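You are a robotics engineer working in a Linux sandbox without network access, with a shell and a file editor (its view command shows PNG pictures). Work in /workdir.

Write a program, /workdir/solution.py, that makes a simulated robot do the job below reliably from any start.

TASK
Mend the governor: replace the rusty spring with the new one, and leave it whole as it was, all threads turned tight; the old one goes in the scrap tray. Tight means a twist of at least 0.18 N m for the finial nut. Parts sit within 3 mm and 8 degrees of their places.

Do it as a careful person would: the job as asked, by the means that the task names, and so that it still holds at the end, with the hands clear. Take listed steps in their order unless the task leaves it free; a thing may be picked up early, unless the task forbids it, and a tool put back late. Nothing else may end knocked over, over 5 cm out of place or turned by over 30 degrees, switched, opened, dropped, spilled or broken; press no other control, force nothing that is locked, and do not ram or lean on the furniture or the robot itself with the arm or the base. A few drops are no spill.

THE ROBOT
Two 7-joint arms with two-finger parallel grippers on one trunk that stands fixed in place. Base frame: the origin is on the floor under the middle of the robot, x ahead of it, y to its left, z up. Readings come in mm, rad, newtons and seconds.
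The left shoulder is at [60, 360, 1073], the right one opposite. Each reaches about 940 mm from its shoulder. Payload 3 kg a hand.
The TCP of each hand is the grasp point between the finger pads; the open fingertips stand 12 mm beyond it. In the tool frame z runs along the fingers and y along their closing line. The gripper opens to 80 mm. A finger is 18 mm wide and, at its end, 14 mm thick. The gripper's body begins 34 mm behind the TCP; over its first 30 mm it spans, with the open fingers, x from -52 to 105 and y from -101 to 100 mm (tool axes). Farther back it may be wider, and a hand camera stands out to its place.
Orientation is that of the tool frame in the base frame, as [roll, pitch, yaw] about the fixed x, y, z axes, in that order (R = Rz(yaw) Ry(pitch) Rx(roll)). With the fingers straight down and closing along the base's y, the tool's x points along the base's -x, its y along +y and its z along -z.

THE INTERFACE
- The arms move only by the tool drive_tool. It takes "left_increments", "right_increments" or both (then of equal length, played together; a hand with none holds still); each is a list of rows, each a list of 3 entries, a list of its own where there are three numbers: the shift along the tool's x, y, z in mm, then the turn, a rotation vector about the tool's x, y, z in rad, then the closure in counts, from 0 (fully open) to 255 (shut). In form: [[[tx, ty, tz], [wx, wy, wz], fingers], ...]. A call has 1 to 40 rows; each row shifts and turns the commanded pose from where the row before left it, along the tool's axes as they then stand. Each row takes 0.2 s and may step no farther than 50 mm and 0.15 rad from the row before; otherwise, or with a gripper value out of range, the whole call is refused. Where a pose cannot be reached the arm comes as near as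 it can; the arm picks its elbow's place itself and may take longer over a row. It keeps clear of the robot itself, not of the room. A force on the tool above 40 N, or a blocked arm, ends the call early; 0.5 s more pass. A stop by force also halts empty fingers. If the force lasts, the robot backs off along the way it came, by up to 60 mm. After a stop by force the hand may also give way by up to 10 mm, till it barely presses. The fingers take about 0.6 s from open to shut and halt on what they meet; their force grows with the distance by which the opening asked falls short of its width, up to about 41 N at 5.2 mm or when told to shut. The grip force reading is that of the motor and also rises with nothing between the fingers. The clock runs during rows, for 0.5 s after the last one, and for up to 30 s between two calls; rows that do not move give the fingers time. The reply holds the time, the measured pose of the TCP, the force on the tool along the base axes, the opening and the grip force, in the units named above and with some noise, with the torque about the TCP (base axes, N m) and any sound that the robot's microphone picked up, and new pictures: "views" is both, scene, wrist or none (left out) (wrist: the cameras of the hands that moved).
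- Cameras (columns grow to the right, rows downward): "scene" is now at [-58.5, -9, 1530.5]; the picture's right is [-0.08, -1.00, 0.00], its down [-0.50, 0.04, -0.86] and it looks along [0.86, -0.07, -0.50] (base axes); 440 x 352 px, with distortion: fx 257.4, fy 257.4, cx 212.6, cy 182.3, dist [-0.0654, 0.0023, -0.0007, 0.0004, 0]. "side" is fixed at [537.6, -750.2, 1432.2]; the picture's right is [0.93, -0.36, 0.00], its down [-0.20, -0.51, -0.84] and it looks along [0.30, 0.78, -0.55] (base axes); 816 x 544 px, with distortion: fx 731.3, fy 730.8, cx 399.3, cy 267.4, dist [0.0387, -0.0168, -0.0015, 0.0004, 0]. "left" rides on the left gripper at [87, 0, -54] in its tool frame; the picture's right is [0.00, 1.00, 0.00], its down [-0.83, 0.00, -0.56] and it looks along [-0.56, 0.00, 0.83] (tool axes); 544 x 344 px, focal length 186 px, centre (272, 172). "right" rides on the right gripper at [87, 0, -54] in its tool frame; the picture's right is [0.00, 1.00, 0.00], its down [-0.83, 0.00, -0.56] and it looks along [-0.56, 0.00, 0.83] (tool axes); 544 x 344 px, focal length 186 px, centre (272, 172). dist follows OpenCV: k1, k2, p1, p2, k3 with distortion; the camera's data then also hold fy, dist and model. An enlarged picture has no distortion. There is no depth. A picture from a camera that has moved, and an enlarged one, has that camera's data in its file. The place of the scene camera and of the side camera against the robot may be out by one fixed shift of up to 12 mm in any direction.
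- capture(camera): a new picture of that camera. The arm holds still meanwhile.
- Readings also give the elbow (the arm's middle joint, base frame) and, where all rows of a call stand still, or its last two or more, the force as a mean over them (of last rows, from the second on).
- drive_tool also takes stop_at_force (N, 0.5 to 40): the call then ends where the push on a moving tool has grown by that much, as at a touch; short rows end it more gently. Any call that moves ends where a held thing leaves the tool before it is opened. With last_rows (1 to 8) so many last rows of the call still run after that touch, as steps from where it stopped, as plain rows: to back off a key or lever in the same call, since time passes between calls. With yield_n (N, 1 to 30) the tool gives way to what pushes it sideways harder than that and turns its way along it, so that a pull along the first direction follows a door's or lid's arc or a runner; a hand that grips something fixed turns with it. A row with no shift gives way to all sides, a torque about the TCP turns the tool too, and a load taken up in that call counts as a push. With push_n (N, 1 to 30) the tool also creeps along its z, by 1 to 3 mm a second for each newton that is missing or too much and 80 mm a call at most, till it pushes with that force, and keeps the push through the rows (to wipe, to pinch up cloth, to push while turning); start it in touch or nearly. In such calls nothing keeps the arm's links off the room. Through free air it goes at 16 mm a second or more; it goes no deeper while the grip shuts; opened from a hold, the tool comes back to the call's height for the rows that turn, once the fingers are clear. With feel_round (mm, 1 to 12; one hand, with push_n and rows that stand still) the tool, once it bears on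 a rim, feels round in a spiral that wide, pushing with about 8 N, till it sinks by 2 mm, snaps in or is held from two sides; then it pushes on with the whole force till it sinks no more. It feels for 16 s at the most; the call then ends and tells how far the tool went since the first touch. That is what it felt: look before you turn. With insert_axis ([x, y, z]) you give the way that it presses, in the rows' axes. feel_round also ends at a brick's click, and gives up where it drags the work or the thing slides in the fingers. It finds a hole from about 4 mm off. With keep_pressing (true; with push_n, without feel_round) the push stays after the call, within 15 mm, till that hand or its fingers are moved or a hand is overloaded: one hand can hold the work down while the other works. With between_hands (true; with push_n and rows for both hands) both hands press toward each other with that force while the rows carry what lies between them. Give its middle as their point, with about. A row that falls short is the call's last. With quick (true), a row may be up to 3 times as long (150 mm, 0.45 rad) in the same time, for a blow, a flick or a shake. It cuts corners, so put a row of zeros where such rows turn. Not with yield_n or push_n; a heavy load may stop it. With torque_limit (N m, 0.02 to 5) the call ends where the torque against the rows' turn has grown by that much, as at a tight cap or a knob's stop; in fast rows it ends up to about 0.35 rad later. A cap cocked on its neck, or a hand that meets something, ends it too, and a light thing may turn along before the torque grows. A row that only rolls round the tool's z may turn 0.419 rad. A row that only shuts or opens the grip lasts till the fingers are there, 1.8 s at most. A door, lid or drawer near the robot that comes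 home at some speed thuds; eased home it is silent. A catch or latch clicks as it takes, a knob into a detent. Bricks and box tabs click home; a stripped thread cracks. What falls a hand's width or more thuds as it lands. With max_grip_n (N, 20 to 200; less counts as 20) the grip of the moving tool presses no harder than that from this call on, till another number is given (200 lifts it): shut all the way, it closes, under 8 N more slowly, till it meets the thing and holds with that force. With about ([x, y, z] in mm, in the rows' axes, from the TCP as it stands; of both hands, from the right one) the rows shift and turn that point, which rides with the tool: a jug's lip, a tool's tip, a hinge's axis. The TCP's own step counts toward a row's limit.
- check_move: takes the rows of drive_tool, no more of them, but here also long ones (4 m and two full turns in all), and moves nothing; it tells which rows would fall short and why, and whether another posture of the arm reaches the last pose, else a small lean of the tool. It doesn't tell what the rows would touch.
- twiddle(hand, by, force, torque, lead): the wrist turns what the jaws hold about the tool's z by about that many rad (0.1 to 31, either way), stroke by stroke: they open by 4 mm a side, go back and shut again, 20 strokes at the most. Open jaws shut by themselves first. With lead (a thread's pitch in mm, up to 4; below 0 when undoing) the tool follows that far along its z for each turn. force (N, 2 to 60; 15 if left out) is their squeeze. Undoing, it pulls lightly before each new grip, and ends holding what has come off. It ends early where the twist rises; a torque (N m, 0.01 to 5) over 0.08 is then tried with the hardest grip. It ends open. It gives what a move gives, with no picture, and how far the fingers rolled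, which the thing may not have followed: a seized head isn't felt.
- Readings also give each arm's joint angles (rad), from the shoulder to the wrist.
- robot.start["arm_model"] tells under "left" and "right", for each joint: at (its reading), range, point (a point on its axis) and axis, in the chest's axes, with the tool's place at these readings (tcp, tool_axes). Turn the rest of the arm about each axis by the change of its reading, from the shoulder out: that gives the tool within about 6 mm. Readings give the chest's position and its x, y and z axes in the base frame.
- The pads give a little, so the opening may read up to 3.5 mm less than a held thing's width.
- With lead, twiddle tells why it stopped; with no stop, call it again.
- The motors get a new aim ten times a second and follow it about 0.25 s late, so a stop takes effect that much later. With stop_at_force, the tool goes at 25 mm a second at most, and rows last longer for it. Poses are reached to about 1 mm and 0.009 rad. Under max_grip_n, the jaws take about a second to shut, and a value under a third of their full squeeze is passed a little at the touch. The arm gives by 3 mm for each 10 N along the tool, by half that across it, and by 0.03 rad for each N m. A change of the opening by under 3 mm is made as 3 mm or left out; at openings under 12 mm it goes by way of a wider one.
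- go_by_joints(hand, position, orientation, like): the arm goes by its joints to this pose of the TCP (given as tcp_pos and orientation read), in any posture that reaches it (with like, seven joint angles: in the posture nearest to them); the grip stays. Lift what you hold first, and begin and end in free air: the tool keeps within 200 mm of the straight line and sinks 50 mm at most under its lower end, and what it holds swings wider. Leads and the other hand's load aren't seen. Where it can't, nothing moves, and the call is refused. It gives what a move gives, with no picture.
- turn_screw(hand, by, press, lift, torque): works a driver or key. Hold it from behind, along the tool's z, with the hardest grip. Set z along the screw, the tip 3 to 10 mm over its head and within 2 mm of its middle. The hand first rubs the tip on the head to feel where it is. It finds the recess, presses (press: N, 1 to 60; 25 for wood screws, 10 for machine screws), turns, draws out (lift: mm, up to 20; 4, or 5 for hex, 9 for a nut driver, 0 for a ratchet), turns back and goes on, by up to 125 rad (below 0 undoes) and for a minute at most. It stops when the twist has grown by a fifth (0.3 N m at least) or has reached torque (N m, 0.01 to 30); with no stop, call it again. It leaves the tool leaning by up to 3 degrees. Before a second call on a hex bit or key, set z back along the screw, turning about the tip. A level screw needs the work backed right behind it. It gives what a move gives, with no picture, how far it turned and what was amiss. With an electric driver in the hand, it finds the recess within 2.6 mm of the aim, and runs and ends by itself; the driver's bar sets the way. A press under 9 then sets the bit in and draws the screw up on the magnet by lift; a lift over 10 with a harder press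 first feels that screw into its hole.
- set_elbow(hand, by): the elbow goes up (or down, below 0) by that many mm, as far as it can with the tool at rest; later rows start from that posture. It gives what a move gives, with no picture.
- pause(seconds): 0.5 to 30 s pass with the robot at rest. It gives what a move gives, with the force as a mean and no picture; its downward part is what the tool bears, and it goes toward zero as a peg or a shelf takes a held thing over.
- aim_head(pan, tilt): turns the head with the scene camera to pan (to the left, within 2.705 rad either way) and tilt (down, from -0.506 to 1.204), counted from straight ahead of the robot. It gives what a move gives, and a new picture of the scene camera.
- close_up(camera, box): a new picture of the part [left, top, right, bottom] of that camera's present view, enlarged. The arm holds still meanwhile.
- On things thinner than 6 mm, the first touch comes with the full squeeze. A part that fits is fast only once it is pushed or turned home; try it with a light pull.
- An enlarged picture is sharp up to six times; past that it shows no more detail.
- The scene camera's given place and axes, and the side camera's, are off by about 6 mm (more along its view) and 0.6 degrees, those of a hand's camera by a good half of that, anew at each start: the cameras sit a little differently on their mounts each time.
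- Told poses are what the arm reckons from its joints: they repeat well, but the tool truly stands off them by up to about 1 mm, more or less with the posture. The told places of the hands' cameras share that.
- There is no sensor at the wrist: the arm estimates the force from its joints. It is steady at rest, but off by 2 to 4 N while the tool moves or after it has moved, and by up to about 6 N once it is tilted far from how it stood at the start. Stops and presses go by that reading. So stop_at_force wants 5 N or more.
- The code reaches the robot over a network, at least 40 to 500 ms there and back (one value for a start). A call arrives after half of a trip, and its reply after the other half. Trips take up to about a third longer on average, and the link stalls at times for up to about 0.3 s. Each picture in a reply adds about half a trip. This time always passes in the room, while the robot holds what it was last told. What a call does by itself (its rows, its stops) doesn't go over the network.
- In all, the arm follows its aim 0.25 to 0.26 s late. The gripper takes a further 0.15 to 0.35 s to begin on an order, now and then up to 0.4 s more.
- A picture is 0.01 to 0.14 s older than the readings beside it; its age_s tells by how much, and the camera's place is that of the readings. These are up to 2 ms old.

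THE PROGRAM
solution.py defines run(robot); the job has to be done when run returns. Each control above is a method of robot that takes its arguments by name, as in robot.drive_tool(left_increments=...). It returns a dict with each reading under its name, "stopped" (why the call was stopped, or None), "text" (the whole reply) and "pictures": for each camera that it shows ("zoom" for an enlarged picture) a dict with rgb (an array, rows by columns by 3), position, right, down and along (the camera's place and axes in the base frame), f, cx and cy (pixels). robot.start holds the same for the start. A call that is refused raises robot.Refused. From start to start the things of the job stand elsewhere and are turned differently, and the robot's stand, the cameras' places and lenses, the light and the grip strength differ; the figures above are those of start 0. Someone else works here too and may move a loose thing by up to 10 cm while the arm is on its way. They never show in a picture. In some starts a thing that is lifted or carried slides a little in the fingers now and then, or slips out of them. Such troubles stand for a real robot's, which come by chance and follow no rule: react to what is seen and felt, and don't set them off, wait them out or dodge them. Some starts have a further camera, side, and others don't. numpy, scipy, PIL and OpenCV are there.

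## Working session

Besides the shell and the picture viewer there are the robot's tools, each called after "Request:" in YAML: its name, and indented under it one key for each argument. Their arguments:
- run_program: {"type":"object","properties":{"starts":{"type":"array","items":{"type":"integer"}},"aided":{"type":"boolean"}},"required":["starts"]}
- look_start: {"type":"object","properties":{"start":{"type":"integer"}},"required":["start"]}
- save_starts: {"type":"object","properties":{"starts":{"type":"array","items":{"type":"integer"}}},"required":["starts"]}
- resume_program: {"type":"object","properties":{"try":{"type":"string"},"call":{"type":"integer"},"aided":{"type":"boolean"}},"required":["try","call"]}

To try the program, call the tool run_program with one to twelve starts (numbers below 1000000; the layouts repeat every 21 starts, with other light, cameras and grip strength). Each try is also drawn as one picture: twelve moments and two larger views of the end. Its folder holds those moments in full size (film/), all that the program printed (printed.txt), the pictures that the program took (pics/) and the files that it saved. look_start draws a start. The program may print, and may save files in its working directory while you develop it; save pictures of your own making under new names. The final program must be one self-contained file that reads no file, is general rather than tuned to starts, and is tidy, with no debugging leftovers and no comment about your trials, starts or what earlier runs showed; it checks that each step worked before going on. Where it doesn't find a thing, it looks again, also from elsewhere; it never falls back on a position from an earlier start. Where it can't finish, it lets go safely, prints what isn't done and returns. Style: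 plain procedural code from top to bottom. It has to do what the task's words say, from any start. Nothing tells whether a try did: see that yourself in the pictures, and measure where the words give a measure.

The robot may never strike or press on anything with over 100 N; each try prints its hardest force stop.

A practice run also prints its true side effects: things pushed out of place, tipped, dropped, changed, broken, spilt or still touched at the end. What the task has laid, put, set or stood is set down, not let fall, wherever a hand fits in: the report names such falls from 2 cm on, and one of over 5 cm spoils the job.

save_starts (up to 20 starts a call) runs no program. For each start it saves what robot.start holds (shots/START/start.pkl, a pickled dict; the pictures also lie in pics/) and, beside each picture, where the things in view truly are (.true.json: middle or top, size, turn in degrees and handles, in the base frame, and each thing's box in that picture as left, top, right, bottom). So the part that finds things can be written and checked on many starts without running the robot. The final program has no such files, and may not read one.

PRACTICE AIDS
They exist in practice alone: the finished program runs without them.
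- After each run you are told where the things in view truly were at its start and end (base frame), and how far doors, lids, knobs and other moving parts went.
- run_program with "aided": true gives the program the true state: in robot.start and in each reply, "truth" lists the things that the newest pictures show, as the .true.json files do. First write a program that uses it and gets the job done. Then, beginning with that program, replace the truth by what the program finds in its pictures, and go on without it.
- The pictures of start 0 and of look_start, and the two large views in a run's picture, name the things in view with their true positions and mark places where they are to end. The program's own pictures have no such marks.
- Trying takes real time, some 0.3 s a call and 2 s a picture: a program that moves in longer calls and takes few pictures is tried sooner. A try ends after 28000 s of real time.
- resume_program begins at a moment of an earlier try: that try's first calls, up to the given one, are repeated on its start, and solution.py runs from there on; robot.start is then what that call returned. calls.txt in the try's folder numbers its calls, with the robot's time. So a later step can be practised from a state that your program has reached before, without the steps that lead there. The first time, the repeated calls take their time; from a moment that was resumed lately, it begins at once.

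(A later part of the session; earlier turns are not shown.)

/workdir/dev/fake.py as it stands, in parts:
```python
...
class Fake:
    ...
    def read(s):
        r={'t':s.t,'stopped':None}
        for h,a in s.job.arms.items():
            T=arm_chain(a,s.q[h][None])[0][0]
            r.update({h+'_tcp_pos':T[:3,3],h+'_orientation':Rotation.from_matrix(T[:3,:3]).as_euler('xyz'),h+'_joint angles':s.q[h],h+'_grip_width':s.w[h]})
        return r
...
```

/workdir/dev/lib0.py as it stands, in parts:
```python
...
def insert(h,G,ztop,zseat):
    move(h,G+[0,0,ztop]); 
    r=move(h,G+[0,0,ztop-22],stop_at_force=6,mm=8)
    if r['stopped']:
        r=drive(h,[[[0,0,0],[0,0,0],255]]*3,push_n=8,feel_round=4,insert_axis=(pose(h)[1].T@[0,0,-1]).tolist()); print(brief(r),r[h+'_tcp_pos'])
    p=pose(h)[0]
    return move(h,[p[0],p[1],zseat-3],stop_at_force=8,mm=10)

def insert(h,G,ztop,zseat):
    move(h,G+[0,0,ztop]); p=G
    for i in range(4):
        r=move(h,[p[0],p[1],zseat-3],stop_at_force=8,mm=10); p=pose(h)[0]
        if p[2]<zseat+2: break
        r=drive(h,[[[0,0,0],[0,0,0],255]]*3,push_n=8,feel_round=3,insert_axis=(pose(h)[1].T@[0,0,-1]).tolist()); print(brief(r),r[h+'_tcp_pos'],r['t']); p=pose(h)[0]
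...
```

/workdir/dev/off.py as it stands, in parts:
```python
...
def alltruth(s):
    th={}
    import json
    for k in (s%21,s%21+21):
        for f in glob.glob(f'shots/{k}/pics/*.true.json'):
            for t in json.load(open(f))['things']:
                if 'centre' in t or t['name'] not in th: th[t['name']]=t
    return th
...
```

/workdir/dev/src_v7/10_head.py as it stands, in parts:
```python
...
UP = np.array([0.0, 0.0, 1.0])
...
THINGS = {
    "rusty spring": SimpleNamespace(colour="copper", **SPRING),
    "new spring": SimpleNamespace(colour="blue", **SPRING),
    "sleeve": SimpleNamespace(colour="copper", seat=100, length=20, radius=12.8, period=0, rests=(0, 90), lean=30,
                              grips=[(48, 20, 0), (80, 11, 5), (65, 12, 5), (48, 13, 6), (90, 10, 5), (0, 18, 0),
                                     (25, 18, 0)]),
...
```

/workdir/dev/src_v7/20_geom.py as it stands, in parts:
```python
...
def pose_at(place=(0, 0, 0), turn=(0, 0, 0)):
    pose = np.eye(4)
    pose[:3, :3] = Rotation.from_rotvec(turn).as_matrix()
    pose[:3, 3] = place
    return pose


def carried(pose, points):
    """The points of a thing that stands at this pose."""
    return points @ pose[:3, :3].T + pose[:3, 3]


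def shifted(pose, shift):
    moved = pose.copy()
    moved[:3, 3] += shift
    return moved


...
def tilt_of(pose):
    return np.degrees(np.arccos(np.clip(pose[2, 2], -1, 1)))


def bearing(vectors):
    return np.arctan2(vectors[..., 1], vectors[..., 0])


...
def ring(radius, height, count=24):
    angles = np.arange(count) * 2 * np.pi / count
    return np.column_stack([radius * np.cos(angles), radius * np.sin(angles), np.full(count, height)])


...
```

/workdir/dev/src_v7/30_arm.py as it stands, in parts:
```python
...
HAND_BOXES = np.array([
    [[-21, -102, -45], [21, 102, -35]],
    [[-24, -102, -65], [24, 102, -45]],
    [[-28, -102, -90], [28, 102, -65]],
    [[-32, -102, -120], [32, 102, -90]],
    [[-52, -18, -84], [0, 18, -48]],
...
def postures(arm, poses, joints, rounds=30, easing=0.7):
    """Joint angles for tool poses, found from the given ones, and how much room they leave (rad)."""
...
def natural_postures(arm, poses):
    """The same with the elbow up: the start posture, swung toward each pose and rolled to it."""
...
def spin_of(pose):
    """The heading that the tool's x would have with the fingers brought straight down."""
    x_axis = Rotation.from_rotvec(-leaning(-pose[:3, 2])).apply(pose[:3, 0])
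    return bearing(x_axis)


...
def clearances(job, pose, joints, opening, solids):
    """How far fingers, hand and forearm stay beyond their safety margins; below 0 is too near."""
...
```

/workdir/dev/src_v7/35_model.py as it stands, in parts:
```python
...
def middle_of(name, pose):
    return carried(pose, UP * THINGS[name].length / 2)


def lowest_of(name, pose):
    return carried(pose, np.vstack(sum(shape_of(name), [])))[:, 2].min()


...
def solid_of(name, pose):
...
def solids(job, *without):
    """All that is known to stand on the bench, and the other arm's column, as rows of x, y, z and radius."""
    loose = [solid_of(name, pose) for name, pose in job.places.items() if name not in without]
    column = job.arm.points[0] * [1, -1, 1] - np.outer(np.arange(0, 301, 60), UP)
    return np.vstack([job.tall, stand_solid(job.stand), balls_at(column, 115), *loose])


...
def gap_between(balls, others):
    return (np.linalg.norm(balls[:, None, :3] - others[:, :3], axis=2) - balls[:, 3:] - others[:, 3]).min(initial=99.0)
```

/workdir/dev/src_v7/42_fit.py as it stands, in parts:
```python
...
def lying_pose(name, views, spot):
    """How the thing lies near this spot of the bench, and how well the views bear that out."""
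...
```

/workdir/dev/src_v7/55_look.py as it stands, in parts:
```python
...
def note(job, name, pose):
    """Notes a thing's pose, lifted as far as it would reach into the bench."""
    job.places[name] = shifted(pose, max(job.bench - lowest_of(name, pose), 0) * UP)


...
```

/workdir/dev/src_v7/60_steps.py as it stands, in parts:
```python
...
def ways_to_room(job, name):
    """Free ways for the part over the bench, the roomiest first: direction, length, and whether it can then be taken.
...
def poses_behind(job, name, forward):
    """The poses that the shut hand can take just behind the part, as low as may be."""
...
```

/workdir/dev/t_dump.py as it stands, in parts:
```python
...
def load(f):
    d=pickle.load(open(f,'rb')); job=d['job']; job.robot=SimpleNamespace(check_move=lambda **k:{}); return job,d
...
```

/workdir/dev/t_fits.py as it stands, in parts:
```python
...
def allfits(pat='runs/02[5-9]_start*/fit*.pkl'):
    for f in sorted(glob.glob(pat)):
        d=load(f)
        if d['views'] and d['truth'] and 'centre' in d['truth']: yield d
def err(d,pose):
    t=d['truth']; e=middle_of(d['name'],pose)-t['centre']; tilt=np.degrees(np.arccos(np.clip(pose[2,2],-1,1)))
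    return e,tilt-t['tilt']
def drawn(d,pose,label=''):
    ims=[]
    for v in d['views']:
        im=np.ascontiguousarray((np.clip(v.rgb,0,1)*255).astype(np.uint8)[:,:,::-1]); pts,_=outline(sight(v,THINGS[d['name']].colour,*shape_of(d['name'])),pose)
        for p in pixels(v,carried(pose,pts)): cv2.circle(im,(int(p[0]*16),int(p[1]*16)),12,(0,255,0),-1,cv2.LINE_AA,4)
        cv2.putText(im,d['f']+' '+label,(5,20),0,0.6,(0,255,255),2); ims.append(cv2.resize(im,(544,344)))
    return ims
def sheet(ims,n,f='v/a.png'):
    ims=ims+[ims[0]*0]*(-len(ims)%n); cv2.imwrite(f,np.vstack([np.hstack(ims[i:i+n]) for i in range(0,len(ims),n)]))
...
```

```bash
cd /workdir; grep -h "> drive_tool {}" runs/0[4-7]*/log.txt | sed 's/.*| //' | cut -c1-110 | sed 's/[0-9.]\+/N/g' | sort | uniq -c | sort -rn | head -20; grep -c "> drive_tool {}.*force" runs/0[4-7]*/log.txt | grep -v ":0"; cat dev/src/42_fit.py
```

```text
     11 stops so far: N, the hardest at N N stopped in row N (right hand): the force on the tool passed its limit at
     10 stops so far: N, the hardest at N N stopped in row N (right hand): the force on the tool passed its limit at 
      7 heard: thud stopped in row N (right hand): the held thing left the tool 
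      4 stopped in row N (right hand): the held thing left the tool 
      4 heard: thud stopped in row N (left hand): the held thing left the tool 
      3 stopped in row N (left hand): the held thing left the tool 
      1 stops so far: N stopped in row N (right hand): the held thing left the tool 
      1 heard: thud, thud, thud, thud 
      1 heard: thud, thud 
runs/045_start25/log.txt:1
runs/071_start126/log.txt:20


# ---------------------------------------------------------------- laying models over pictures

def sight(view, colour, pieces, covers):
    """A model to be found in a view: its convex pieces of this colour, and those that may hide them."""
    layers = np.dstack([tint(view, colour), view.rgb]).astype(np.float32)
    return SimpleNamespace(view=view, layers=layers, pieces=pieces, covers=covers)


def outline(seen, pose):
    """Points of the model that lie on its free outline in the picture, and the outward normals there."""
    shapes = [carried(pose, piece) for piece in seen.pieces + seen.covers] + seen.view.covers
    hulls = []
    for shape in shapes:
        flat = pixels(seen.view, shape)
        order = cv2.convexHull(flat.astype(np.float32), returnPoints=False).ravel()
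        sides = flat[np.roll(order, -1)] - flat[order]
        lengths = np.linalg.norm(sides, axis=1) + 1e-9
        hulls.append((order, flat[order], sides[:, ::-1] * [1, -1] / lengths[:, None], lengths))
    points, normals = [], []
    for piece, (order, _, outward, lengths) in zip(seen.pieces, hulls):
        run = np.concatenate([[0], np.cumsum(lengths)])
        stops = np.linspace(0, run[-1], int(np.clip(run[-1] / 3, 24, 120)), endpoint=False)
        along = np.column_stack([np.interp(stops, run, column) for column in piece[np.append(order, order[0])].T])
        places = pixels(seen.view, carried(pose, along))
        free = ((places > 3) & (places < np.array(seen.layers.shape[1::-1]) - 4)).all(1)
        for other, corners, sides, _ in hulls:
            if other is not order:
                free &= (places @ sides.T - (corners * sides).sum(1)).max(1) > 1.5
        points.append(along[free])
        normals.append(outward[np.searchsorted(run, stops, "right") - 1][free])
    return np.vstack(points), np.vstack(normals)


def edges(seen, places, normals, reach):
    """For each place the offset of the best edge along its normal (pixels), and how clear that edge is."""
    step = max(0.6, reach / 12)
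    count = int(reach / step) + 4
    offsets = np.arange(-count, count + 1) * step
    lines = (places[:, None] + offsets[:, None] * normals[:, None]).astype(np.float32)
    profiles = cv2.remap(seen.layers, lines[..., 0], lines[..., 1], cv2.INTER_LINEAR, borderMode=cv2.BORDER_REPLICATE)
    drop = ndimage.correlate1d(profiles, [0.2, 0.4, 0.4, 0, -0.4, -0.4, -0.2], axis=1)[:, 3:-3]
    contrast = np.linalg.norm(drop[..., 1:], axis=2) / (profiles[:, 3:-3, 1:].mean(2).mean(1, keepdims=True) + 0.2)
    strength = np.maximum(drop[..., 0] + 0.5 * np.tanh(contrast), 0)
    best = (strength * np.exp(-0.4 * (offsets[3:-3] / reach) ** 2))[:, 1:-1].argmax(1) + 1
    before, peak, after = (strength[np.arange(len(best)), best + k] for k in (-1, 0, 1))
    fraction = np.clip(0.5 * (after - before) / np.maximum(2 * peak - before - after, 1e-6), -1, 1)
    return offsets[3:-3][best] + fraction * step, peak


def fit(sights, place, spread, reaches):
    """The state for which the outlines lie on edges, sought within each reach (mm) in turn.

    place(state, view) gives the model's pose. The state begins as zeros, and spread says how far
    each entry may be expected to move. Returns it with the share of the outlines that was found.
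    """
    free = np.diag(spread)[np.flatnonzero(spread)]
    units, found = np.zeros(len(free)), 0.0
    for reach in reaches:
        errors, rates, weights, slack = [], [], [], []
        for seen in sights:
            view, state = seen.view, units @ free
            pose = place(state, view)
            points, normals = outline(seen, pose)
            if len(points) < 5:
                continue
            places = pixels(view, carried(pose, points))
            scale = view.f / max((carried(pose, points.mean(0)) - view.pose[:3, 3]) @ view.pose[:3, 2], 20)
            offsets, strength = edges(seen, places, normals, max(reach * scale, 2.0))
            nudged = [pixels(view, carried(place(state + nudge, view), points)) for nudge in free / 100]
            rates.append(((np.array(nudged) - places) * normals).sum(2).T * 100 / scale)
            errors.append(offsets / scale)
            weights.append(np.clip(strength / 0.5, 0, 1) ** 2)
            slack.append(np.full(len(points), 0.3 + 0.5 / scale))
        if not errors:
            return units @ free, 0.0
        errors, rates, weights, slack = (np.concatenate(rows) for rows in (errors, rates, weights, slack))
        step = np.zeros(len(units))
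        for width in (1.0, 0.5, 0.25, 0.15):
            trust = weights / (1 + ((errors - rates @ step) / np.maximum(width * reach, slack / 2)) ** 2) ** 2
            trust = trust / (4 * slack) ** 2
            step = np.linalg.solve(rates.T * trust @ rates + np.eye(len(units)), rates.T * trust @ errors - units)
        units += step
        found = np.mean((np.abs(errors - rates @ step) < slack + 0.4) * weights)
    return units @ free, found


def best_pose(name, views, guesses, spread, axes=np.eye(3)):
    """The thing's pose near one of the guesses that suits the views best, and how well it does.

    spread is that of its shifts along the axes and of its turns about them.
    """
    sights = [sight(view, THINGS[name].colour, *shape_of(name)) for view in views]

    def refined(guess, reaches):
        def place(state, view=None):
            pivot = pose_at(middle_of(name, guess))
            return pivot @ pose_at(axes @ state[:3], axes @ state[3:]) @ shifted(guess, -pivot[:3, 3])

        state, found = fit(sights, place, spread, reaches)
        return place(state), found

    size = 2 if name == "tray" else 1
    rough = sorted((refined(guess, (8 * size, 5 * size, 3 * size)) for guess in guesses), key=lambda trial: -trial[1])
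    return max((refined(pose, (3, 2, 1.5, 1)) for pose, _ in rough[:3]), key=lambda trial: trial[1])


def slid_onto_brass(views, heads):
    """These poses of the head, each slid over the bench to where its balls meet the most brass."""
    shifts = lattice(np.arange(-12, 13), np.arange(-12, 13), [0]).reshape(-1, 1, 3) * 3.5
    images = [cv2.GaussianBlur(tint(view, "brass"), (0, 0), 12) for view in views]

    def brass(pose):
        return np.prod([sampled(image, pixels(view, carried(pose, BALL_CENTRES) + shifts)) + 0.05
                        for view, image in zip(views, images)], axis=(0, 2))

    return [shifted(pose, shifts[brass(pose).argmax(), 0]) for pose in heads]


def right_way_up(views, head):
    """The head's balls look the same when it is turned over; its hubs tell which way round it lies."""
    balls, (flange, neck, top) = shape_of("head")
    sights = [sight(view, "brass", [flange, top], [*balls, neck]) for view in views]
    for seen in sights:
        seen.layers[..., 0] = 0

    def hubs_found(pose):
        return fit(sights, lambda state, view: shifted(pose, state), [0.7] * 3, (1.5, 1))[1]

    turned = head @ pose_at(2 * BALL_CENTRES[0, 2] * UP, (np.pi, 0, 0))
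    return turned if hubs_found(turned) > hubs_found(head) + 0.01 else head


def lying_pose(name, views, spot):
    """How the thing lies near this spot of the bench, and how well the views bear that out."""
    thing = THINGS[name]
    guesses = [resting(name, spot + 2 * UP, heading, tilt) for tilt in thing.rests
               for heading in range(0, 360 if tilt else thing.period or 1, 20 if thing.period else 30)]
    if name == "head":
        guesses = slid_onto_brass(views, guesses)
    pose, found = best_pose(name, views, guesses, [6, 6, 5, 0, 0, 0.3])
    flat = best_pose(name, views, [shifted(pose, (spot[2] - lowest_of(name, pose)) * UP)], [3, 3, 0, 0, 0, 0.1])
    propped = best_pose(name, views, [pose], [2, 2, 2, 0.15, 0.15, 0.1])
    pose, found = max((flat, 0.12), ((pose, found), 0.08), (propped, 0), key=lambda trial: trial[0][1] + trial[1])[0]
    return right_way_up(views, pose) if name == "head" and found else pose, found


def rough_governor(views, foot):
    """The governor's foot near this one and the turn of its head, from where the views show brass."""
    grid = foot + lattice(np.arange(-24, 25, 3), np.arange(-24, 25, 3), np.arange(-45, 46, 4)).reshape(-1, 3)
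    images = [cv2.GaussianBlur(tint(view, "brass"), (0, 0), 3) for view in views]

    def brass(offset):
        return np.mean([sampled(image, pixels(view, grid + offset)) for view, image in zip(views, images)], axis=0)

    yaws = np.radians(np.arange(0, 120, 6))
    heads = [pose_at(UP * THINGS["head"].seat, UP * yaw) for yaw in yaws]
    scores = [np.prod([brass(ball) for ball in carried(head, BALL_CENTRES)], axis=0) for head in heads]
    turn, cell = np.unravel_index(np.argmax(scores * brass(UP * SPINDLE_TIP)), (len(yaws), len(grid)))
    return pose_at(grid[cell], UP * (yaws[turn] - np.radians(30)))


def fit_with_camera(views, colour, pieces, covers, pose, spread):
    """Fits a model's place and yaw together with the camera's true seat on the hand."""
    def place(state, view):
        camera = view.told @ pose_at(state[4:7], state[7:])
        return view.pose @ np.linalg.inv(camera) @ pose @ pose_at(state[:3], UP * state[3])

    sights = [sight(view, colour, pieces, covers) for view in views]
    state, found = fit(sights, place, [*spread, 4, 4, 4, 0.005, 0.005, 0.005], (9, 7, 5, 3, 2, 1, 1))
    return pose @ pose_at(state[:3], UP * state[3]), pose_at(state[4:7], state[7:]), found
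```

```bash
cd /workdir; cat > dev/t_315.py <<'EOF'
exec(open('dev/t_dump.py').read().split("if __name__")[0])
job,d=load('runs/071_start315/dump02_fail.pkl'); name='new spring'
pose=pickle.load(open('runs/071_start315/fit20.pkl','rb'))['pose']
note(job,name,pose)
print({k:v[:3,3] for k,v in job.places.items()}, job.bench, job.stand[:3,3], job.hand)
t=time.time()
ways=ways_to_room(job,name); print(time.time()-t)
for w in ways: print(w)
place=job.places[name]
for f in carried(pose_at(turn=UP * bearing(place[:3, 2])), ring(1, 0, 4)):
    print(f, len(poses_behind(job,name,f)), np.linalg.norm(middle_of(name, place) + 180 * f - job.stand[:3, 3]), gap_between(solid_of(name,place)+[*30*f,0], solids(job,name)))
print(len(job.tall), job.tall[np.linalg.norm(job.tall[:,:2]-[870,-181],axis=1)<120])
EOF
python dev/t_315.py
```

```text
{'tray': array([734.35,  -3.64, 739.5 ]), 'nut': array([ 710.07, -231.51,  739.85]), 'head': array([ 661.16, -147.81,  739.87]), 'sleeve': array([ 637.32, -243.8 ,  739.54]), 'rusty spring': array([730.74,  -9.91, 744.35]), 'new spring': array([ 856.97, -182.74,  751.4 ])} 739.4971743107694 [ 799.13 -153.75  739.5 ] right
19.75476360321045
(array([ 0.1 , -0.99,  0.  ]), 55, True)
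(array([ 0.1 , -0.99,  0.  ]), 30, True)
(array([0.99, 0.1 , 0.  ]), 30, False)
(array([ 0.1 , -0.99,  0.  ]), 15, True)
(array([-0.99, -0.1 ,  0.  ]), 15, False)
(array([0.99, 0.1 , 0.  ]), 15, True)
(array([-0.1 ,  0.99,  0.  ]), 15, False)
(array([-0.1 ,  0.99,  0.  ]), 30, False)
(array([-0.1 ,  0.99,  0.  ]), 90, False)
(array([0.99, 0.1 , 0.  ]), 55, False)
[0.99 0.1  0.  ] 0 250.6648880091113 39.78546274312337
[-0.1   0.99  0.  ] 7 160.6255466011646 16.147249963514007
[-0.99 -0.1   0.  ] 1 117.89457585173312 -5.499027530948455
[ 0.1  -0.99  0.  ] 0 225.67997446596243 23.868951368317028
1252 [[ 961.03 -107.73  739.5    10.  ]
 [ 961.25 -119.73  739.5    10.  ]
 [ 967.82 -119.61  750.5    10.  ]
 [ 961.47 -131.72  739.5    10.  ]
 [ 968.04 -131.6   750.5    10.  ]
 [ 974.62 -131.48  761.5    10.  ]
 [ 961.69 -143.72  739.5    10.  ]
 [ 968.26 -143.6   750.5    10.  ]
 [ 974.84 -143.48  761.5    10.  ]
 [ 981.41 -143.36  772.5    10.  ]
 [ 961.91 -155.72  739.5    10.  ]
 [ 968.48 -155.6   750.5    10.  ]
 [ 975.06 -155.48  761.5    10.  ]
 [ 981.63 -155.36  772.5    10.  ]
 [ 962.13 -167.72  739.5    10.  ]
 [ 968.7  -167.6   750.5    10.  ]
 [ 975.28 -167.48  761.5    10.  ]
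 [ 981.86 -167.36  772.5    10.  ]
 [ 988.43 -167.24  783.5    10.  ]
 [ 962.35 -179.72  739.5    10.  ]
 [ 968.92 -179.6   750.5    10.  ]
 [ 975.5  -179.47  761.5    10.  ]
 [ 982.08 -179.35  772.5    10.  ]
 [ 988.65 -179.23  783.5    10.  ]
 [ 962.57 -191.71  739.5    10.  ]
 [ 969.14 -191.59  750.5    10.  ]
 [ 975.72 -191.47  761.5    10.  ]
 [ 982.3  -191.35  772.5    10.  ]
 [ 988.87 -191.23  783.5    10.  ]
 [ 962.79 -203.71  739.5    10.  ]
 [ 969.36 -203.59  750.5    10.  ]
 [ 975.94 -203.47  761.5    10.  ]
 [ 982.52 -203.35  772.5    10.  ]
 [ 963.01 -215.71  739.5    10.  ]
 [ 969.58 -215.59  750.5    10.  ]
 [ 976.16 -215.47  761.5    10.  ]
 [ 982.74 -215.35  772.5    10.  ]
 [ 963.23 -227.71  739.5    10.  ]
 [ 969.8  -227.59  750.5    10.  ]
 [ 976.38 -227.47  761.5    10.  ]
 [ 963.45 -239.71  739.5    10.  ]
 [ 970.02 -239.59  750.5    10.  ]
 [ 963.67 -251.7   739.5    10.  ]]
```

```bash
cd /workdir; ls runs/071_start315/film; python - <<'EOF'
from PIL import Image
im=Image.open('/workdir/runs/071_start315/film.png'); print(im.size)
EOF
```

```text
00_0s.png
01_11s.png
02_30s.png
03_47s.png
04_116s.png
05_305s.png
06_341s.png
07_401s.png
08_458s.png
09_515s.png
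10_662s.png
11_723s.png
(1280, 1000)
```

```bash
cd /workdir; cat > dev/t_315b.py <<'EOF'
exec(open('dev/t_dump.py').read().split("if __name__")[0])
job,d=load('runs/071_start315/dump02_fail.pkl'); name='new spring'
pose=pickle.load(open('runs/071_start315/fit20.pkl','rb'))['pose']
note(job,name,pose)
place=job.places[name]; things=solids(job,name)
f=carried(pose_at(turn=UP * bearing(place[:3, 2])), ring(1, 0, 4))[1]
starts=poses_behind(job,name,f)
th=np.vstack([things - [0, 0, drop, 0] for drop in range(0, 121, 15)]); th=th[th[:,2]>job.bench]
for s in starts:
    print('start',s[:3,3],'axis',s[:3,2],'spin',round(np.degrees(spin_of(s))))
    for run in (0,8,15,20):
        e=shifted(s,run*f+run*UP)
        j,room=natural_postures(job.arm,e[None]); r2=postures(job.arm,e[None]+pose_at(30*UP)-np.eye(4),j,15)[1]
        print('   ',run,room,r2,j[0],clearances(job,e,j[0],0,th).round(1))
EOF
python dev/t_315b.py
```

```text
start [ 870.81 -211.93  760.84] axis [ 0.18  0.5  -0.85] spin 105
    0 [0.29] [0.36] [0.06 1.31 0.09 0.84 0.58 0.83 1.02] [19.7 20.   2.7  4.8  4.9 23.1 36.2]
    8 [0.31] [0.38] [0.07 1.29 0.09 0.87 0.59 0.83 1.03] [ 19.5 100.   -5.6  15.7  12.9  22.7  44.2]
    15 [0.33] [0.39] [0.08 1.27 0.09 0.89 0.59 0.82 1.04] [ 19.2 170.   -9.   25.3  19.9  23.7  51.2]
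    20 [0.34] [0.4] [0.09 1.25 0.08 0.9  0.59 0.82 1.04] [ 19.8 220.   -9.   32.3  24.9  24.9  56.2]
start [ 871.6  -212.76  758.07] axis [ 0.16  0.19 -0.97] spin -60
    0 [0.19] [0.28] [ 0.13  1.34  0.05  0.75  0.15  0.87 -2.04] [21.1 20.   3.8  4.9 21.6 13.4 45.6]
    8 [0.21] [0.29] [ 0.14  1.32  0.05  0.77  0.15  0.87 -2.03] [ 19.4 100.   -2.4  14.1  29.6  17.7  53.6]
    15 [0.23] [0.3] [ 0.15  1.3   0.05  0.78  0.15  0.87 -2.02] [ 20.5 170.   -6.5  23.3  36.6  16.9  60.6]
    20 [0.24] [0.3] [ 0.16  1.29  0.05  0.79  0.14  0.88 -2.01] [ 20.7 220.   -7.8  30.   41.6  12.2  65.6]
start [ 871.25 -212.49  757.85] axis [ 0.19  0.16 -0.97] spin -60
    0 [0.27] [0.34] [ 0.14  1.31  0.05  0.83  0.11  0.8  -2.02] [21.1 20.   1.5  4.3 21.1 13.2 45.4]
    8 [0.29] [0.35] [ 0.15  1.29  0.05  0.84  0.11  0.81 -2.01] [ 18.9 100.   -4.6  13.9  29.1  17.4  53.4]
    15 [0.3] [0.36] [ 0.16  1.27  0.05  0.85  0.11  0.81 -2.  ] [ 19.2 170.   -8.2  23.3  36.1  12.4  60.4]
    20 [0.31] [0.36] [ 0.16  1.26  0.05  0.86  0.11  0.81 -1.99] [ 19.6 220.   -9.   30.1  41.1   7.7  65.4]
start [ 872.01 -212.99  758.16] axis [ 0.12  0.21 -0.97] spin -60
    0 [0.04] [0.17] [ 0.13  1.42  0.05  0.59  0.17  0.98 -2.05] [21.1 20.   6.1  5.9 22.7 13.2 45.7]
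    8 [0.08] [0.19] [ 0.14  1.39  0.05  0.63  0.17  0.97 -2.04] [ 19.5 100.    0.   14.9  30.7  17.3  53.7]
    15 [0.1] [0.2] [ 0.14  1.37  0.05  0.66  0.17  0.97 -2.03] [ 21.8 170.   -5.   23.9  37.7  21.4  60.7]
    20 [0.12] [0.2] [ 0.15  1.35  0.05  0.67  0.17  0.97 -2.02] [ 21.8 220.   -6.2  30.6  42.7  16.7  65.7]
start [ 870.81 -211.93  760.84] axis [ 0.18  0.5  -0.85] spin -75
    0 [0.29] [0.36] [ 0.06  1.31  0.1   0.85  0.57  0.83 -2.12] [19.7 20.   2.7  0.9  4.9 23.  36.1]
    8 [0.32] [0.38] [ 0.07  1.29  0.1   0.87  0.57  0.82 -2.11] [ 19.5 100.   -5.6   6.   12.9  22.6  44.1]
    15 [0.33] [0.39] [ 0.08  1.27  0.1   0.89  0.57  0.82 -2.1 ] [ 19.2 170.   -9.   11.8  19.9  23.6  51.1]
    20 [0.35] [0.4] [ 0.08  1.25  0.1   0.9   0.57  0.82 -2.09] [ 19.8 220.   -9.   16.5  24.9  24.9  56.1]
start [ 871.26 -211.6   760.03] axis [ 0.15  0.41 -0.9 ] spin 105
    0 [0.21] [0.29] [0.09 1.34 0.06 0.77 0.45 0.88 1.14] [19.5 20.   0.3  9.8 12.8 22.2 40.4]
    8 [0.24] [0.31] [0.1  1.32 0.06 0.79 0.45 0.88 1.15] [ 20.4 100.   -6.8  21.1  20.8  23.1  48.4]
    15 [0.26] [0.32] [0.11 1.3  0.06 0.81 0.46 0.87 1.16] [ 20.6 170.   -9.   31.   27.8  25.1  55.4]
    20 [0.27] [0.33] [0.11 1.28 0.06 0.83 0.46 0.87 1.16] [ 21.4 220.   -9.   38.1  32.8  27.2  60.4]
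start [ 871.26 -211.6   760.03] axis [ 0.15  0.41 -0.9 ] spin -75
    0 [0.22] [0.3] [ 0.08  1.34  0.08  0.77  0.44  0.88 -2.  ] [19.5 20.   0.3  8.4 12.8 22.2 40.4]
    8 [0.24] [0.31] [ 0.09  1.31  0.08  0.8   0.44  0.87 -1.99] [ 20.4 100.   -6.8  15.2  20.8  23.   48.4]
    15 [0.26] [0.33] [ 0.1   1.3   0.08  0.82  0.44  0.87 -1.98] [ 20.6 170.   -9.   21.6  27.8  25.1  55.4]
    20 [0.27] [0.34] [ 0.1   1.28  0.08  0.83  0.44  0.87 -1.97] [ 21.4 220.   -9.   26.4  32.8  27.1  60.4]
```

View /workdir/runs/071_start315/film.png

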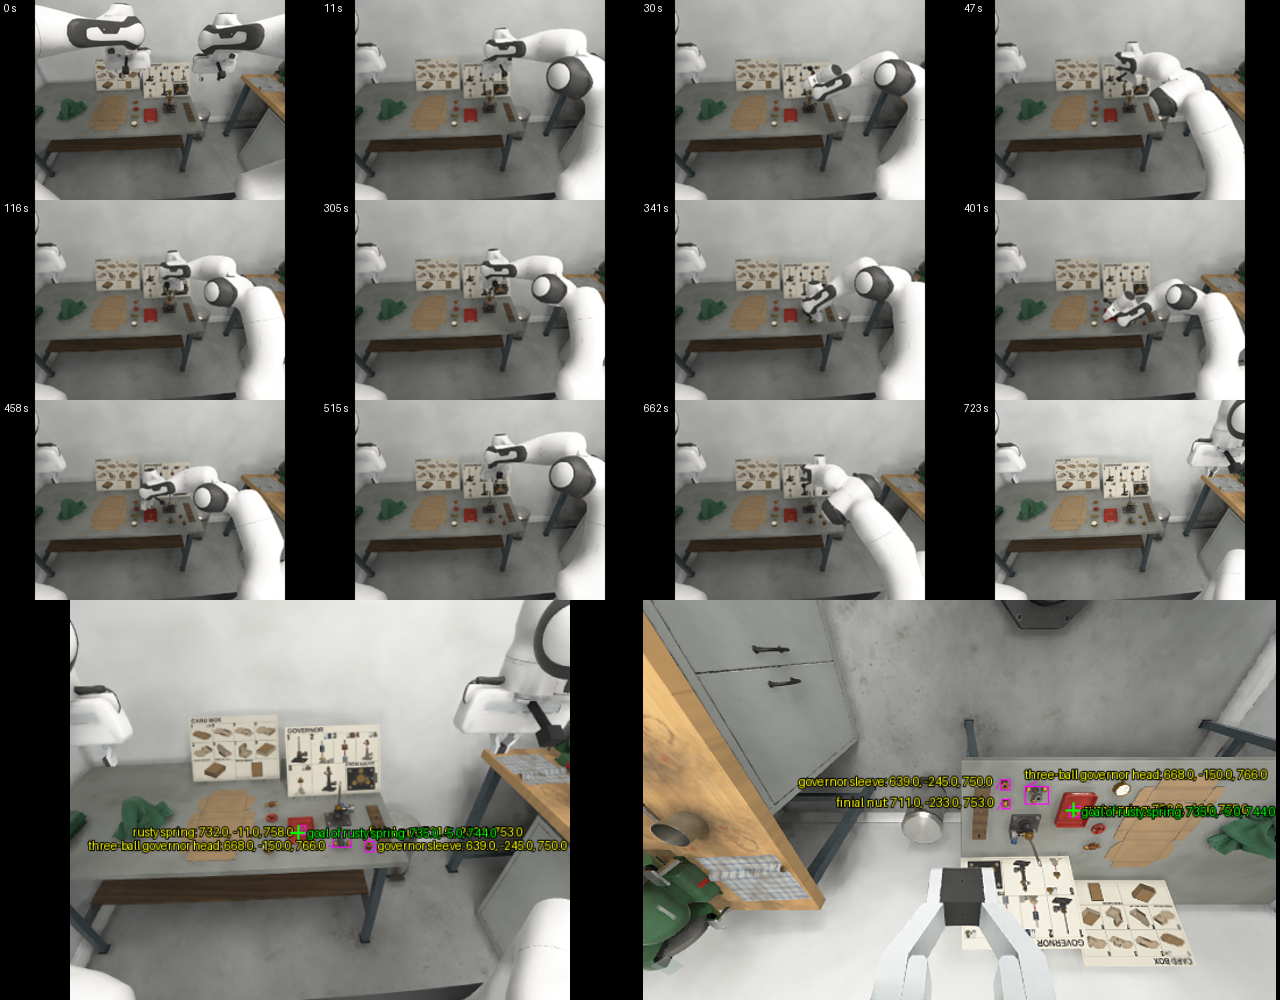

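```bash
cd /workdir; cat >> dev/t_315b.py <<'EOF'
print('pulley dir', job.stand[:3,0])
for s in starts[:4]:
    e=shifted(s,15*f+15*UP)
    loc=np.column_stack([carried(np.linalg.inv(e), th[:, :3]), th[:, 3]])
    outside = np.maximum(HAND_BOXES[:, None, 0] - loc[:, :3], loc[:, :3] - HAND_BOXES[:, None, 1])
    g=(np.linalg.norm(np.maximum(outside, 0), axis=2) - loc[:, 3])
    b,i=np.unravel_index(g.argmin(),g.shape); print('box',b,'ball',th[i],'local',loc[i],g.min())
EOF
python dev/t_315b.py | tail -5; python - <<'EOF'
import sys; sys.path.insert(0,'/workdir/dev')
import os; os.chdir('/workdir')
exec(open('dev/off.py').read())
T=alltruth(0)
for k in ('leaflet','spring','peg board'):
    print(k,{a:b for a,b in T.get(k,{}).items() if a in('centre','size','yaw','tilt','top')})
print(list(T))
EOF
```

```text
pulley dir [-0. -1.  0.]
box 0 ball [ 809.63 -208.75  800.14    6.  ] local [ 18.55 -50.48 -37.25   6.  ] -6.0
box 0 ball [ 809.63 -208.75  800.14    6.  ] local [-23.47  50.28 -37.68   6.  ] -3.527477321452807
box 0 ball [ 809.63 -208.75  800.14    6.  ] local [-21.76  49.53 -39.34   6.  ] -5.2417443104581025
box 0 ball [ 809.63 -208.75  800.14    6.  ] local [-25.    51.32 -35.77   6.  ] -1.9950694856494238
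leaflet {}
spring {'centre': [866.0, -129.0, 751.0], 'size': [22.0, 22.0, 28.0], 'yaw': -88.0, 'tilt': 90}
peg board {}
['spring', 'governor sleeve', 'three-ball governor head', 'finial nut', 'rusty spring', 'scrap tray', 'pressure gauge', 'brown card box right front ear', 'brown card box inner wall']
```

```bash
cd /workdir; grep -n "head" runs/071_start126/log.txt | cut -c1-220 | head -60; cat dev/t_lying.py | head -40; cat dev/x_flick.py
```

```text
19: 334.3 # 62      = pick held nut tcp [ 799.4 -154.8  949.9] tilt 0 head 33 q [-0.06  0.92  0.56  1.09 -0.46  1.25 -3.26] w 25.7 g 38.5 cpu 0.8
23: 339.7 # 64          travel failed to [ 709.4 -220.4  783.8] dump 2 tcp [ 717.5 -215.1  903.5] tilt 0 head -108 q [ 0.07  0.57  0.17  1.71 -0.12  0.87 -0.96] w 15.0 g 0.0
24: 341.0 # 65        = carry None tcp [ 717.7 -215.3  903.6] tilt 0 head -108 q [ 0.07  0.57  0.17  1.71 -0.12  0.87 -0.97] w 40.0 g 0.1 cpu 0.9
29: 367.0 # 83  bring head bench
30: 367.0 # 83    pick head
32: 382.3 # 92      = pick held head tcp [ 799.  -153.6  988.4] tilt 0 head -60 q [ 0.06  0.85  0.37  1.04 -0.28  1.29 -1.7 ] w 23.1 g 39.7 cpu 0.2
36: 385.0 # 94          travel failed to [ 661.  -147.6  822.3] dump 3 tcp [ 690.  -149.4  918.2] tilt 0 head -60 q [-0.03  0.55  0.4   1.74 -0.27  0.89 -1.61] w 0.0 g 30.8
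37: 386.7 # 95        = carry None tcp [ 689.8 -149.6  918.2] tilt 0 head -60 q [-0.03  0.55  0.41  1.75 -0.27  0.89 -1.61] w 40.0 g 0.0 cpu 0.7
38: 386.7 # 95    find head
39: 409.7 #113        fit10 head found 0.40 mid [ 753.7 -138.6  762.7] tilt 111.0 moved [ -5.7 -15.3  -5.2] | err [ 1.7  1.4 -6.3] true tilt 37 yaw -117.0
40: 409.7 #113        fit11 head found 0.38 mid [ 755.9 -138.1  760.4] tilt 111.0 moved [2.2 0.6 0. ] | err [ 3.9  1.9 -8.6] true tilt 37 yaw -117.0
41: 409.7 #113        fit12 head found 0.44 mid [ 753.3 -138.6  762.6] tilt 112.5 moved [-0.4  0.  -0. ] | err [ 1.3  1.4 -6.4] true tilt 37 yaw -117.0
43: 421.4 #122        fit13 head found 0.43 mid [ 799.  -150.6  772.8] tilt 0.0 moved [-1.5  0.8  4.9] | err [ 47.  -10.6   3.8] true tilt 37 yaw -117.0
44: 421.4 #122        fit14 head found 0.18 mid [ 801.  -151.2  765.8] tilt 0.0 moved [ 2.  -0.6  0. ] | err [ 49.  -11.2  -3.2] true tilt 37 yaw -117.0
45: 421.4 #122        fit15 head found 0.43 mid [ 798.7 -151.1  774.1] tilt 8.8 moved [-0.3 -0.6  1.4] | err [ 46.7 -11.1   5.1] true tilt 37 yaw -117.0
46: 431.0 #130        fit16 head found 0.54 mid [ 748.7 -134.7  772.2] tilt 0.0 moved [-8.3 -1.9  4.4] | err [-3.3  5.3  3.2] true tilt 37 yaw -117.0
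47: 431.0 #130        fit17 head found 0.24 mid [ 750.6 -132.8  765.8] tilt 0.0 moved [1.9 2.  0. ] | err [-1.4  7.2 -3.2] true tilt 37 yaw -117.0
48: 431.0 #130        fit18 head found 0.50 mid [ 748.8 -135.   773. ] tilt 6.8 moved [ 0.1 -0.3  0.8] | err [-3.2  5.   4. ] true tilt 37 yaw -117.0
49: 455.5 #148        fit19 head found 0.43 mid [ 750.7 -133.1  772.2] tilt 0.0 moved [-11.7 -10.3   4.4] | err [-1.3  6.9  3.2] true tilt 37 yaw -117.0
50: 455.5 #148        fit20 head found 0.24 mid [ 753.4 -129.3  765.8] tilt 0.0 moved [2.7 3.8 0. ] | err [ 1.4 10.7 -3.2] true tilt 37 yaw -117.0
51: 455.5 #148        fit21 head found 0.43 mid [ 750.6 -133.3  772.4] tilt 2.9 moved [-0.1 -0.2  0.2] | err [-1.4  6.7  3.4] true tilt 37 yaw -117.0
53: 466.4 #157        fit22 head found 0.54 mid [ 749.1 -134.7  772.9] tilt 0.0 moved [-7.8 -1.9  5. ] | err [-2.9  5.3  3.9] true tilt 37 yaw -117.0
54: 466.4 #157        fit23 head found 0.24 mid [ 751.5 -132.5  765.8] tilt 0.0 moved [2.3 2.2 0. ] | err [-0.5  7.5 -3.2] true tilt 37 yaw -117.0
55: 466.4 #157        fit24 head found 0.54 mid [ 749.1 -134.7  772.8] tilt 0.8 moved [ 0. -0. -0.] | err [-2.9  5.3  3.8] true tilt 37 yaw -117.0
56: 477.4 #164        fit25 head found 0.46 mid [ 797.8 -151.1  777.1] tilt 111.0 moved [-6.1 -0.3  9.3] | err [ 45.8 -11.1   8.1] true tilt 37 yaw -117.0
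57: 477.4 #164        fit26 head found 0.08 mid [ 801.5 -151.9  760.4] tilt 111.0 moved [ 3.6 -0.7  0. ] | err [ 49.5 -11.9  -8.6] true tilt 37 yaw -117.0
58: 477.4 #164        fit27 head found 0.48 mid [ 797.5 -151.2  777.9] tilt 111.6 moved [-0.3 -0.1  0.7] | err [ 45.5 -11.2   8.9] true tilt 37 yaw -117.0
59: 503.3 #184        fit28 head found 0.52 mid [ 747.8 -134.9  772.9] tilt 0.0 moved [-11.1  -7.    5.1] | err [-4.2  5.1  3.9] true tilt 37 yaw -117.0
60: 503.3 #184        fit29 head found 0.21 mid [ 747.4 -136.6  765.8] tilt 0.0 moved [-0.4 -1.7  0. ] | err [-4.6  3.4 -3.2] true tilt 37 yaw -117.0
61: 503.3 #184        fit30 head found 0.67 mid [ 747.8 -136.3  775.2] tilt 18.2 moved [-0.  -1.4  2.3] | err [-4.2  3.7  6.2] true tilt 37 yaw -117.0
64: 517.4 #191      = pick held sleeve tcp [ 799.9 -154.5  956.3] tilt 48 head 40 q [-0.53  0.9   0.84  1.75 -0.73  0.06 -3.26] w 25.1 g 40.4 cpu 0.5
68: 527.0 #196        = carry goal [ 661.4 -172.4  739.8] tcp [ 662.5 -173.8  791.1] tilt 50 head -50 q [ 0.95  0.8  -0.56  1.92 -0.97  0.59 -0.85] w 25.1 g 40.1 cpu 1.8
76: 550.7 #209      = pick held rusty spring tcp [ 799.1 -153.3  960.4] tilt 50 head -10 q [ 0.48  0.62 -0.29  1.68 -1.28  0.21 -1.47] w 21.1 g 40.0 cpu 0.5
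83: 566.7 #220          = carry goal [733.9  -7.  746.5] tcp [734.9  -2.4 800.8] tilt 36 head 80 q [0.41 0.93 0.03 1.45 0.94 0.6  1.42] w 21.1 g 39.9 cpu 0.3
94: 597.1 #242      = pick held None tcp [731.3  -8.  842.5] tilt 0 head -90 q [ 0.47  0.94  0.02  1.22 -0.01  0.98 -1.09] w 37.1 g 0.1 cpu 86.5
104: 718.1 #266          travel failed to [861.2 -95.1 792.4] dump 4 tcp [ 796.5 -149.   904. ] tilt 1 head -60 q [ 0.15  0.9   0.2   1.14 -0.17  1.12 -1.75] w 7.9 g 39.9
107: 719.6 #268          travel failed to [861.2 -95.1 792.4] dump 5 tcp [ 796.5 -149.   904. ] tilt 1 head -60 q [ 0.15  0.9   0.21  1.13 -0.17  1.12 -1.75] w 7.9 g 40.4
110: 721.0 #270          travel failed to [861.2 -95.1 792.4] dump 6 tcp [ 796.5 -149.   904.1] tilt 1 head -60 q [ 0.14  0.9   0.21  1.13 -0.17  1.13 -1.75] w 7.9 g 39.5
111: 721.0 #270      = pick held None tcp [ 796.5 -149.   904.1] tilt 1 head -60 q [ 0.14  0.9   0.21  1.13 -0.17  1.13 -1.75] w 7.9 g 39.5 cpu 117.8
114: 752.4 #272        travel failed to [ 732.  -173.1 1039.8] dump 7 tcp [ 796.5 -149.1  904.2] tilt 1 head -60 q [ 0.14  0.9   0.21  1.13 -0.17  1.13 -1.75] w 7.9 g 40.3
116: 753.8 #274        travel failed to [ 732.  -173.1 1039.8] dump 8 tcp [ 796.5 -149.1  904.3] tilt 1 head -60 q [ 0.14  0.91  0.21  1.13 -0.17  1.13 -1.75] w 7.9 g 40.2
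118: 755.2 #276        travel failed to [ 732.  -173.1 1039.8] dump 9 tcp [ 796.4 -149.1  904.3] tilt 1 head -59 q [ 0.14  0.91  0.22  1.13 -0.17  1.13 -1.76] w 7.9 g 40.5
120: 756.6 #278        travel failed to [ 732.  -173.1 1039.8] dump 10 tcp [ 796.4 -149.1  904.3] tilt 1 head -59 q [ 0.14  0.91  0.22  1.13 -0.17  1.13 -1.76] w 7.9 g 39.6
122: 758.0 #280        travel failed to [ 675.3  -92.3 1069.8] dump 11 tcp [ 796.3 -149.2  904.5] tilt 1 head -59 q [ 0.14  0.91  0.22  1.13 -0.17  1.13 -1.76] w 7.9 g 39.6
124: 759.4 #282        travel failed to [ 675.3  -92.3 1069.8] dump 12 tcp [ 796.3 -149.2  904.5] tilt 1 head -59 q [ 0.13  0.91  0.22  1.13 -0.17  1.13 -1.76] w 7.9 g 40.2
126: 760.8 #284        travel failed to [ 675.3  -92.3 1069.8] dump 13 tcp [ 796.3 -149.3  904.5] tilt 1 head -59 q [ 0.13  0.91  0.23  1.13 -0.17  1.13 -1.76] w 7.9 g 40.0
128: 762.3 #286        travel failed to [ 675.3  -92.3 1069.8] dump 14 tcp [ 796.3 -149.3  904.6] tilt 1 head -59 q [ 0.13  0.91  0.23  1.13 -0.17  1.13 -1.76] w 7.9 g 40.4
130: 763.6 #288        travel failed to [ 670.4 -256.1 1069.8] dump 15 tcp [ 796.3 -149.3  904.7] tilt 1 head -59 q [ 0.13  0.91  0.23  1.13 -0.17  1.13 -1.76] w 7.9 g 40.0
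132: 765.1 #290        travel failed to [ 670.4 -256.1 1069.8] dump 16 tcp [ 796.3 -149.3  904.8] tilt 2 head -59 q [ 0.13  0.91  0.24  1.13 -0.17  1.13 -1.76] w 7.9 g 40.5
134: 766.5 #292        travel failed to [ 670.4 -256.1 1069.8] dump 17 tcp [ 796.3 -149.4  904.9] tilt 2 head -59 q [ 0.12  0.91  0.24  1.13 -0.17  1.13 -1.77] w 7.8 g 40.4
136: 767.9 #294        travel failed to [ 670.4 -256.1 1069.8] dump 18 tcp [ 796.3 -149.4  904.9] tilt 2 head -59 q [ 0.12  0.91  0.24  1.13 -0.18  1.14 -1.77] w 7.8 g 40.0
138: 769.3 #296        travel failed to [ 732.  -173.1 1039.8] dump 19 tcp [ 796.3 -149.4  905. ] tilt 2 head -59 q [ 0.12  0.91  0.24  1.12 -0.18  1.14 -1.77] w 7.8 g 39.3
140: 770.7 #298        travel failed to [ 732.  -173.1 1039.8] dump 20 tcp [ 796.3 -149.4  905. ] tilt 2 head -59 q [ 0.12  0.91  0.25  1.12 -0.18  1.14 -1.77] w 7.8 g 40.3
142: 772.1 #300        travel failed to [ 732.  -173.1 1039.8] dump 21 tcp [ 796.4 -149.2  905.2] tilt 2 head -58 q [ 0.12  0.91  0.25  1.12 -0.18  1.14 -1.77] w 7.8 g 39.8
144: 773.6 #302        travel failed to [ 732.  -173.1 1039.8] dump 22 tcp [ 796.4 -149.3  905.2] tilt 2 head -58 q [ 0.12  0.91  0.25  1.12 -0.18  1.14 -1.77] w 7.8 g 39.8
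147: 775.0 #304    travel failed to [ 389.9 -380.  1263.1] dump 12 tcp [ 796.4 -149.3  905.3] tilt 2 head -58 q [ 0.12  0.91  0.25  1.12 -0.18  1.14 -1.78] w 7.8 g 39.9
exec(open('dev/t_fits.py').read().split("if __name__")[0])
ims=[]
for d in allfits(sys.argv[1]):
    if list(d['spread'])!=[6,6,5,0,0,0.3]: continue
    spot=middle_of(d['name'],d['guesses'][0]); spot[2]=lowest_of(d['name'],d['guesses'][0])-3
    t=time.time(); pose,found=lying_pose(d['name'],d['views'],spot); e,tl=err(d,pose)
    near=np.linalg.norm(spot[:2]-d['truth']['centre'][:2])<50
    print(d['f'],d['name'],len(d['views']),'TRUE ' if near else 'false',f'{found:.2f}',e if near else '',f'tilt err {tl:.0f} of {d["truth"]["tilt"]} low {lowest_of(d["name"],pose)-spot[2]:.1f} {time.time()-t:.1f}s')
    if (near and found<0.75) or (not near and found>0.33): ims+=drawn(d,pose,f'{found:.2f}')
if ims: sheet(ims[:20],4)


def run(robot):
    job = _pickle.load(open('/workdir/runs/032_start0/dump01_ready.pkl', 'rb'))['job']
    later = _pickle.load(open('/workdir/runs/032_start0/dump02_fail.pkl', 'rb'))['job']
    job.places = {**later.places, 'new spring': job.places['new spring']}
    job.robot, job.readings, job.misses = robot, robot.start, 0
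    job.arm.closure = closure_for(float(reading(job, 'grip_width')))
    set_opening(job, 0)
    turn = pose_at(turn=np.radians(26) * np.array([np.sin(np.radians(-30)), -np.cos(np.radians(-30)), 0])) @ hand_pose((0, 0, 0), 90, 0)
    low = carried(turn, box_corners(finger_boxes(0)[::2]).reshape(-1, 3))[:, 2].min()
    poses = [shifted(turn, (X, y, 740 + h - low)) for y, h in PATH]
    print(travel(job, shifted(poses[0], 30 * UP)), poses[0][:3, 2])
    move_straight(job, poses[0], 4)
    print(tool_pose(job)[:3, 3], poses[0][:3, 3], job.readings['t'])
    drive(job, rows_along(job, poses), **OPT)
    print(tool_pose(job)[:3, 3], poses[-1][:3, 3], job.readings['t'], reading(job, 'joint angles'))
    rise(job, 30)
    call(job, 'pause', seconds=3); look(job)
    print(_D.truth.get('spring', {}).get('centre'))
```

```bash
cd /workdir; cat dev/t_fits.py; cat > dev/t_lying2.py <<'EOF'
exec(open('dev/t_fits.py').read().split("if __name__")[0])
for d in allfits(sys.argv[1]):
    if list(d['spread'])!=[6,6,5,0,0,0.3] or d['name']!='head' or not d['truth']: continue
    spot=middle_of(d['name'],d['guesses'][0]); spot[2]=lowest_of(d['name'],d['guesses'][0])-2
    near=np.linalg.norm(spot[:2]-d['truth']['centre'][:2])<35
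    out=''
    for rests in ((0,60,111),(0,32,60,111)):
        THINGS['head'].rests=rests
        pose,found=lying_pose(d['name'],d['views'],spot); e,tl=err(d,pose)
        out+=f" | {found:.2f} {e.round(0) if near else ''} tilt {tilt_of(pose):.0f}"
    print(d['f'][5:],len(d['views']),'TRUE ' if near else 'false',d['truth']['tilt'],out,flush=True)
EOF
timeout 560 python dev/t_lying2.py 'runs/07*'
```

```text
exec(open('dev/off.py').read())
def load(f):
    d=pickle.load(open(f,'rb'))
    for v in d['views']: v.rgb=(v.rgb/200).astype(np.float32)
    d['f']=f[5:].replace('_start','/').replace('.pkl',''); return d
def allfits(pat='runs/02[5-9]_start*/fit*.pkl'):
    for f in sorted(glob.glob(pat)):
        d=load(f)
        if d['views'] and d['truth'] and 'centre' in d['truth']: yield d
def err(d,pose):
    t=d['truth']; e=middle_of(d['name'],pose)-t['centre']; tilt=np.degrees(np.arccos(np.clip(pose[2,2],-1,1)))
    return e,tilt-t['tilt']
def drawn(d,pose,label=''):
    ims=[]
    for v in d['views']:
        im=np.ascontiguousarray((np.clip(v.rgb,0,1)*255).astype(np.uint8)[:,:,::-1]); pts,_=outline(sight(v,THINGS[d['name']].colour,*shape_of(d['name'])),pose)
        for p in pixels(v,carried(pose,pts)): cv2.circle(im,(int(p[0]*16),int(p[1]*16)),12,(0,255,0),-1,cv2.LINE_AA,4)
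        cv2.putText(im,d['f']+' '+label,(5,20),0,0.6,(0,255,255),2); ims.append(cv2.resize(im,(544,344)))
    return ims
def sheet(ims,n,f='v/a.png'):
    ims=ims+[ims[0]*0]*(-len(ims)%n); cv2.imwrite(f,np.vstack([np.hstack(ims[i:i+n]) for i in range(0,len(ims),n)]))
if __name__=='__main__':
    ims=[]
    for d in allfits():
        if d['spread'][1]==0:
            pose,found=best_pose(d['name'],d['views'],d['guesses'],d['spread'],d['axes']); e,t=err(d,pose)
            if found<0.55 or abs(t)>3 or abs(e[2])>2: print(d['f'],d['name'],f'{found:.2f}',e,f'{t:.0f}'); ims+=drawn(d,pose,f'{found:.2f}')
    sheet(ims[:16],4)Traceback (most recent call last):
  File "/workdir/dev/t_lying2.py", line 2, in <module>
    for d in allfits(sys.argv[1]):
             ~~~~~~~^^^^^^^^^^^^^
  File "<string>", line 8, in allfits
  File "<string>", line 3, in load
IsADirectoryError: [Errno 21] Is a directory: 'runs/070_start231'
```

```bash
cd /workdir; timeout 570 python dev/t_lying2.py 'runs/07*/fit*.pkl'
```

```text
26/fit10 2 TRUE  37  | 0.39 [ 4.  2. -9.] tilt 111 | 0.46 [ -7.  -4. -12.] tilt 32
26/fit13 2 false 37  | 0.43  tilt 0 | 0.43  tilt 0
26/fit16 2 TRUE  37  | 0.87 [ 44. -10.  11.] tilt 109 | 0.81 [ 48. -12.  -0.] tilt 148
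26/fit19 2 TRUE  37  | 0.43 [-1.  7.  3.] tilt 0 | 0.55 [ -6.  -3. -12.] tilt 32
26/fit22 2 TRUE  37  | 0.87 [ 45. -10.  11.] tilt 109 | 0.87 [ 45. -10.  11.] tilt 109
26/fit25 2 false 37  | 0.46  tilt 69 | 0.47  tilt 32
26/fit28 2 TRUE  37  | 0.87 [ 37. -32.   4.] tilt 0 | 0.87 [ 37. -32.   4.] tilt 0
```

```bash
cd /workdir; cat > dev/t_lying3.py <<'EOF'
exec(open('dev/t_fits.py').read().split("if __name__")[0])
ims=[]
for n in (10,16,22,28):
    d=load(f'runs/071_start126/fit{n}.pkl')
    spot=middle_of(d['name'],d['guesses'][0]); spot[2]=lowest_of(d['name'],d['guesses'][0])-2
    pose,found=lying_pose(d['name'],d['views'],spot)
    ims+=drawn(d,pose,f'{found:.2f}')
sheet(ims,2)
EOF
python dev/t_lying3.py
```

```text
(no output)
```

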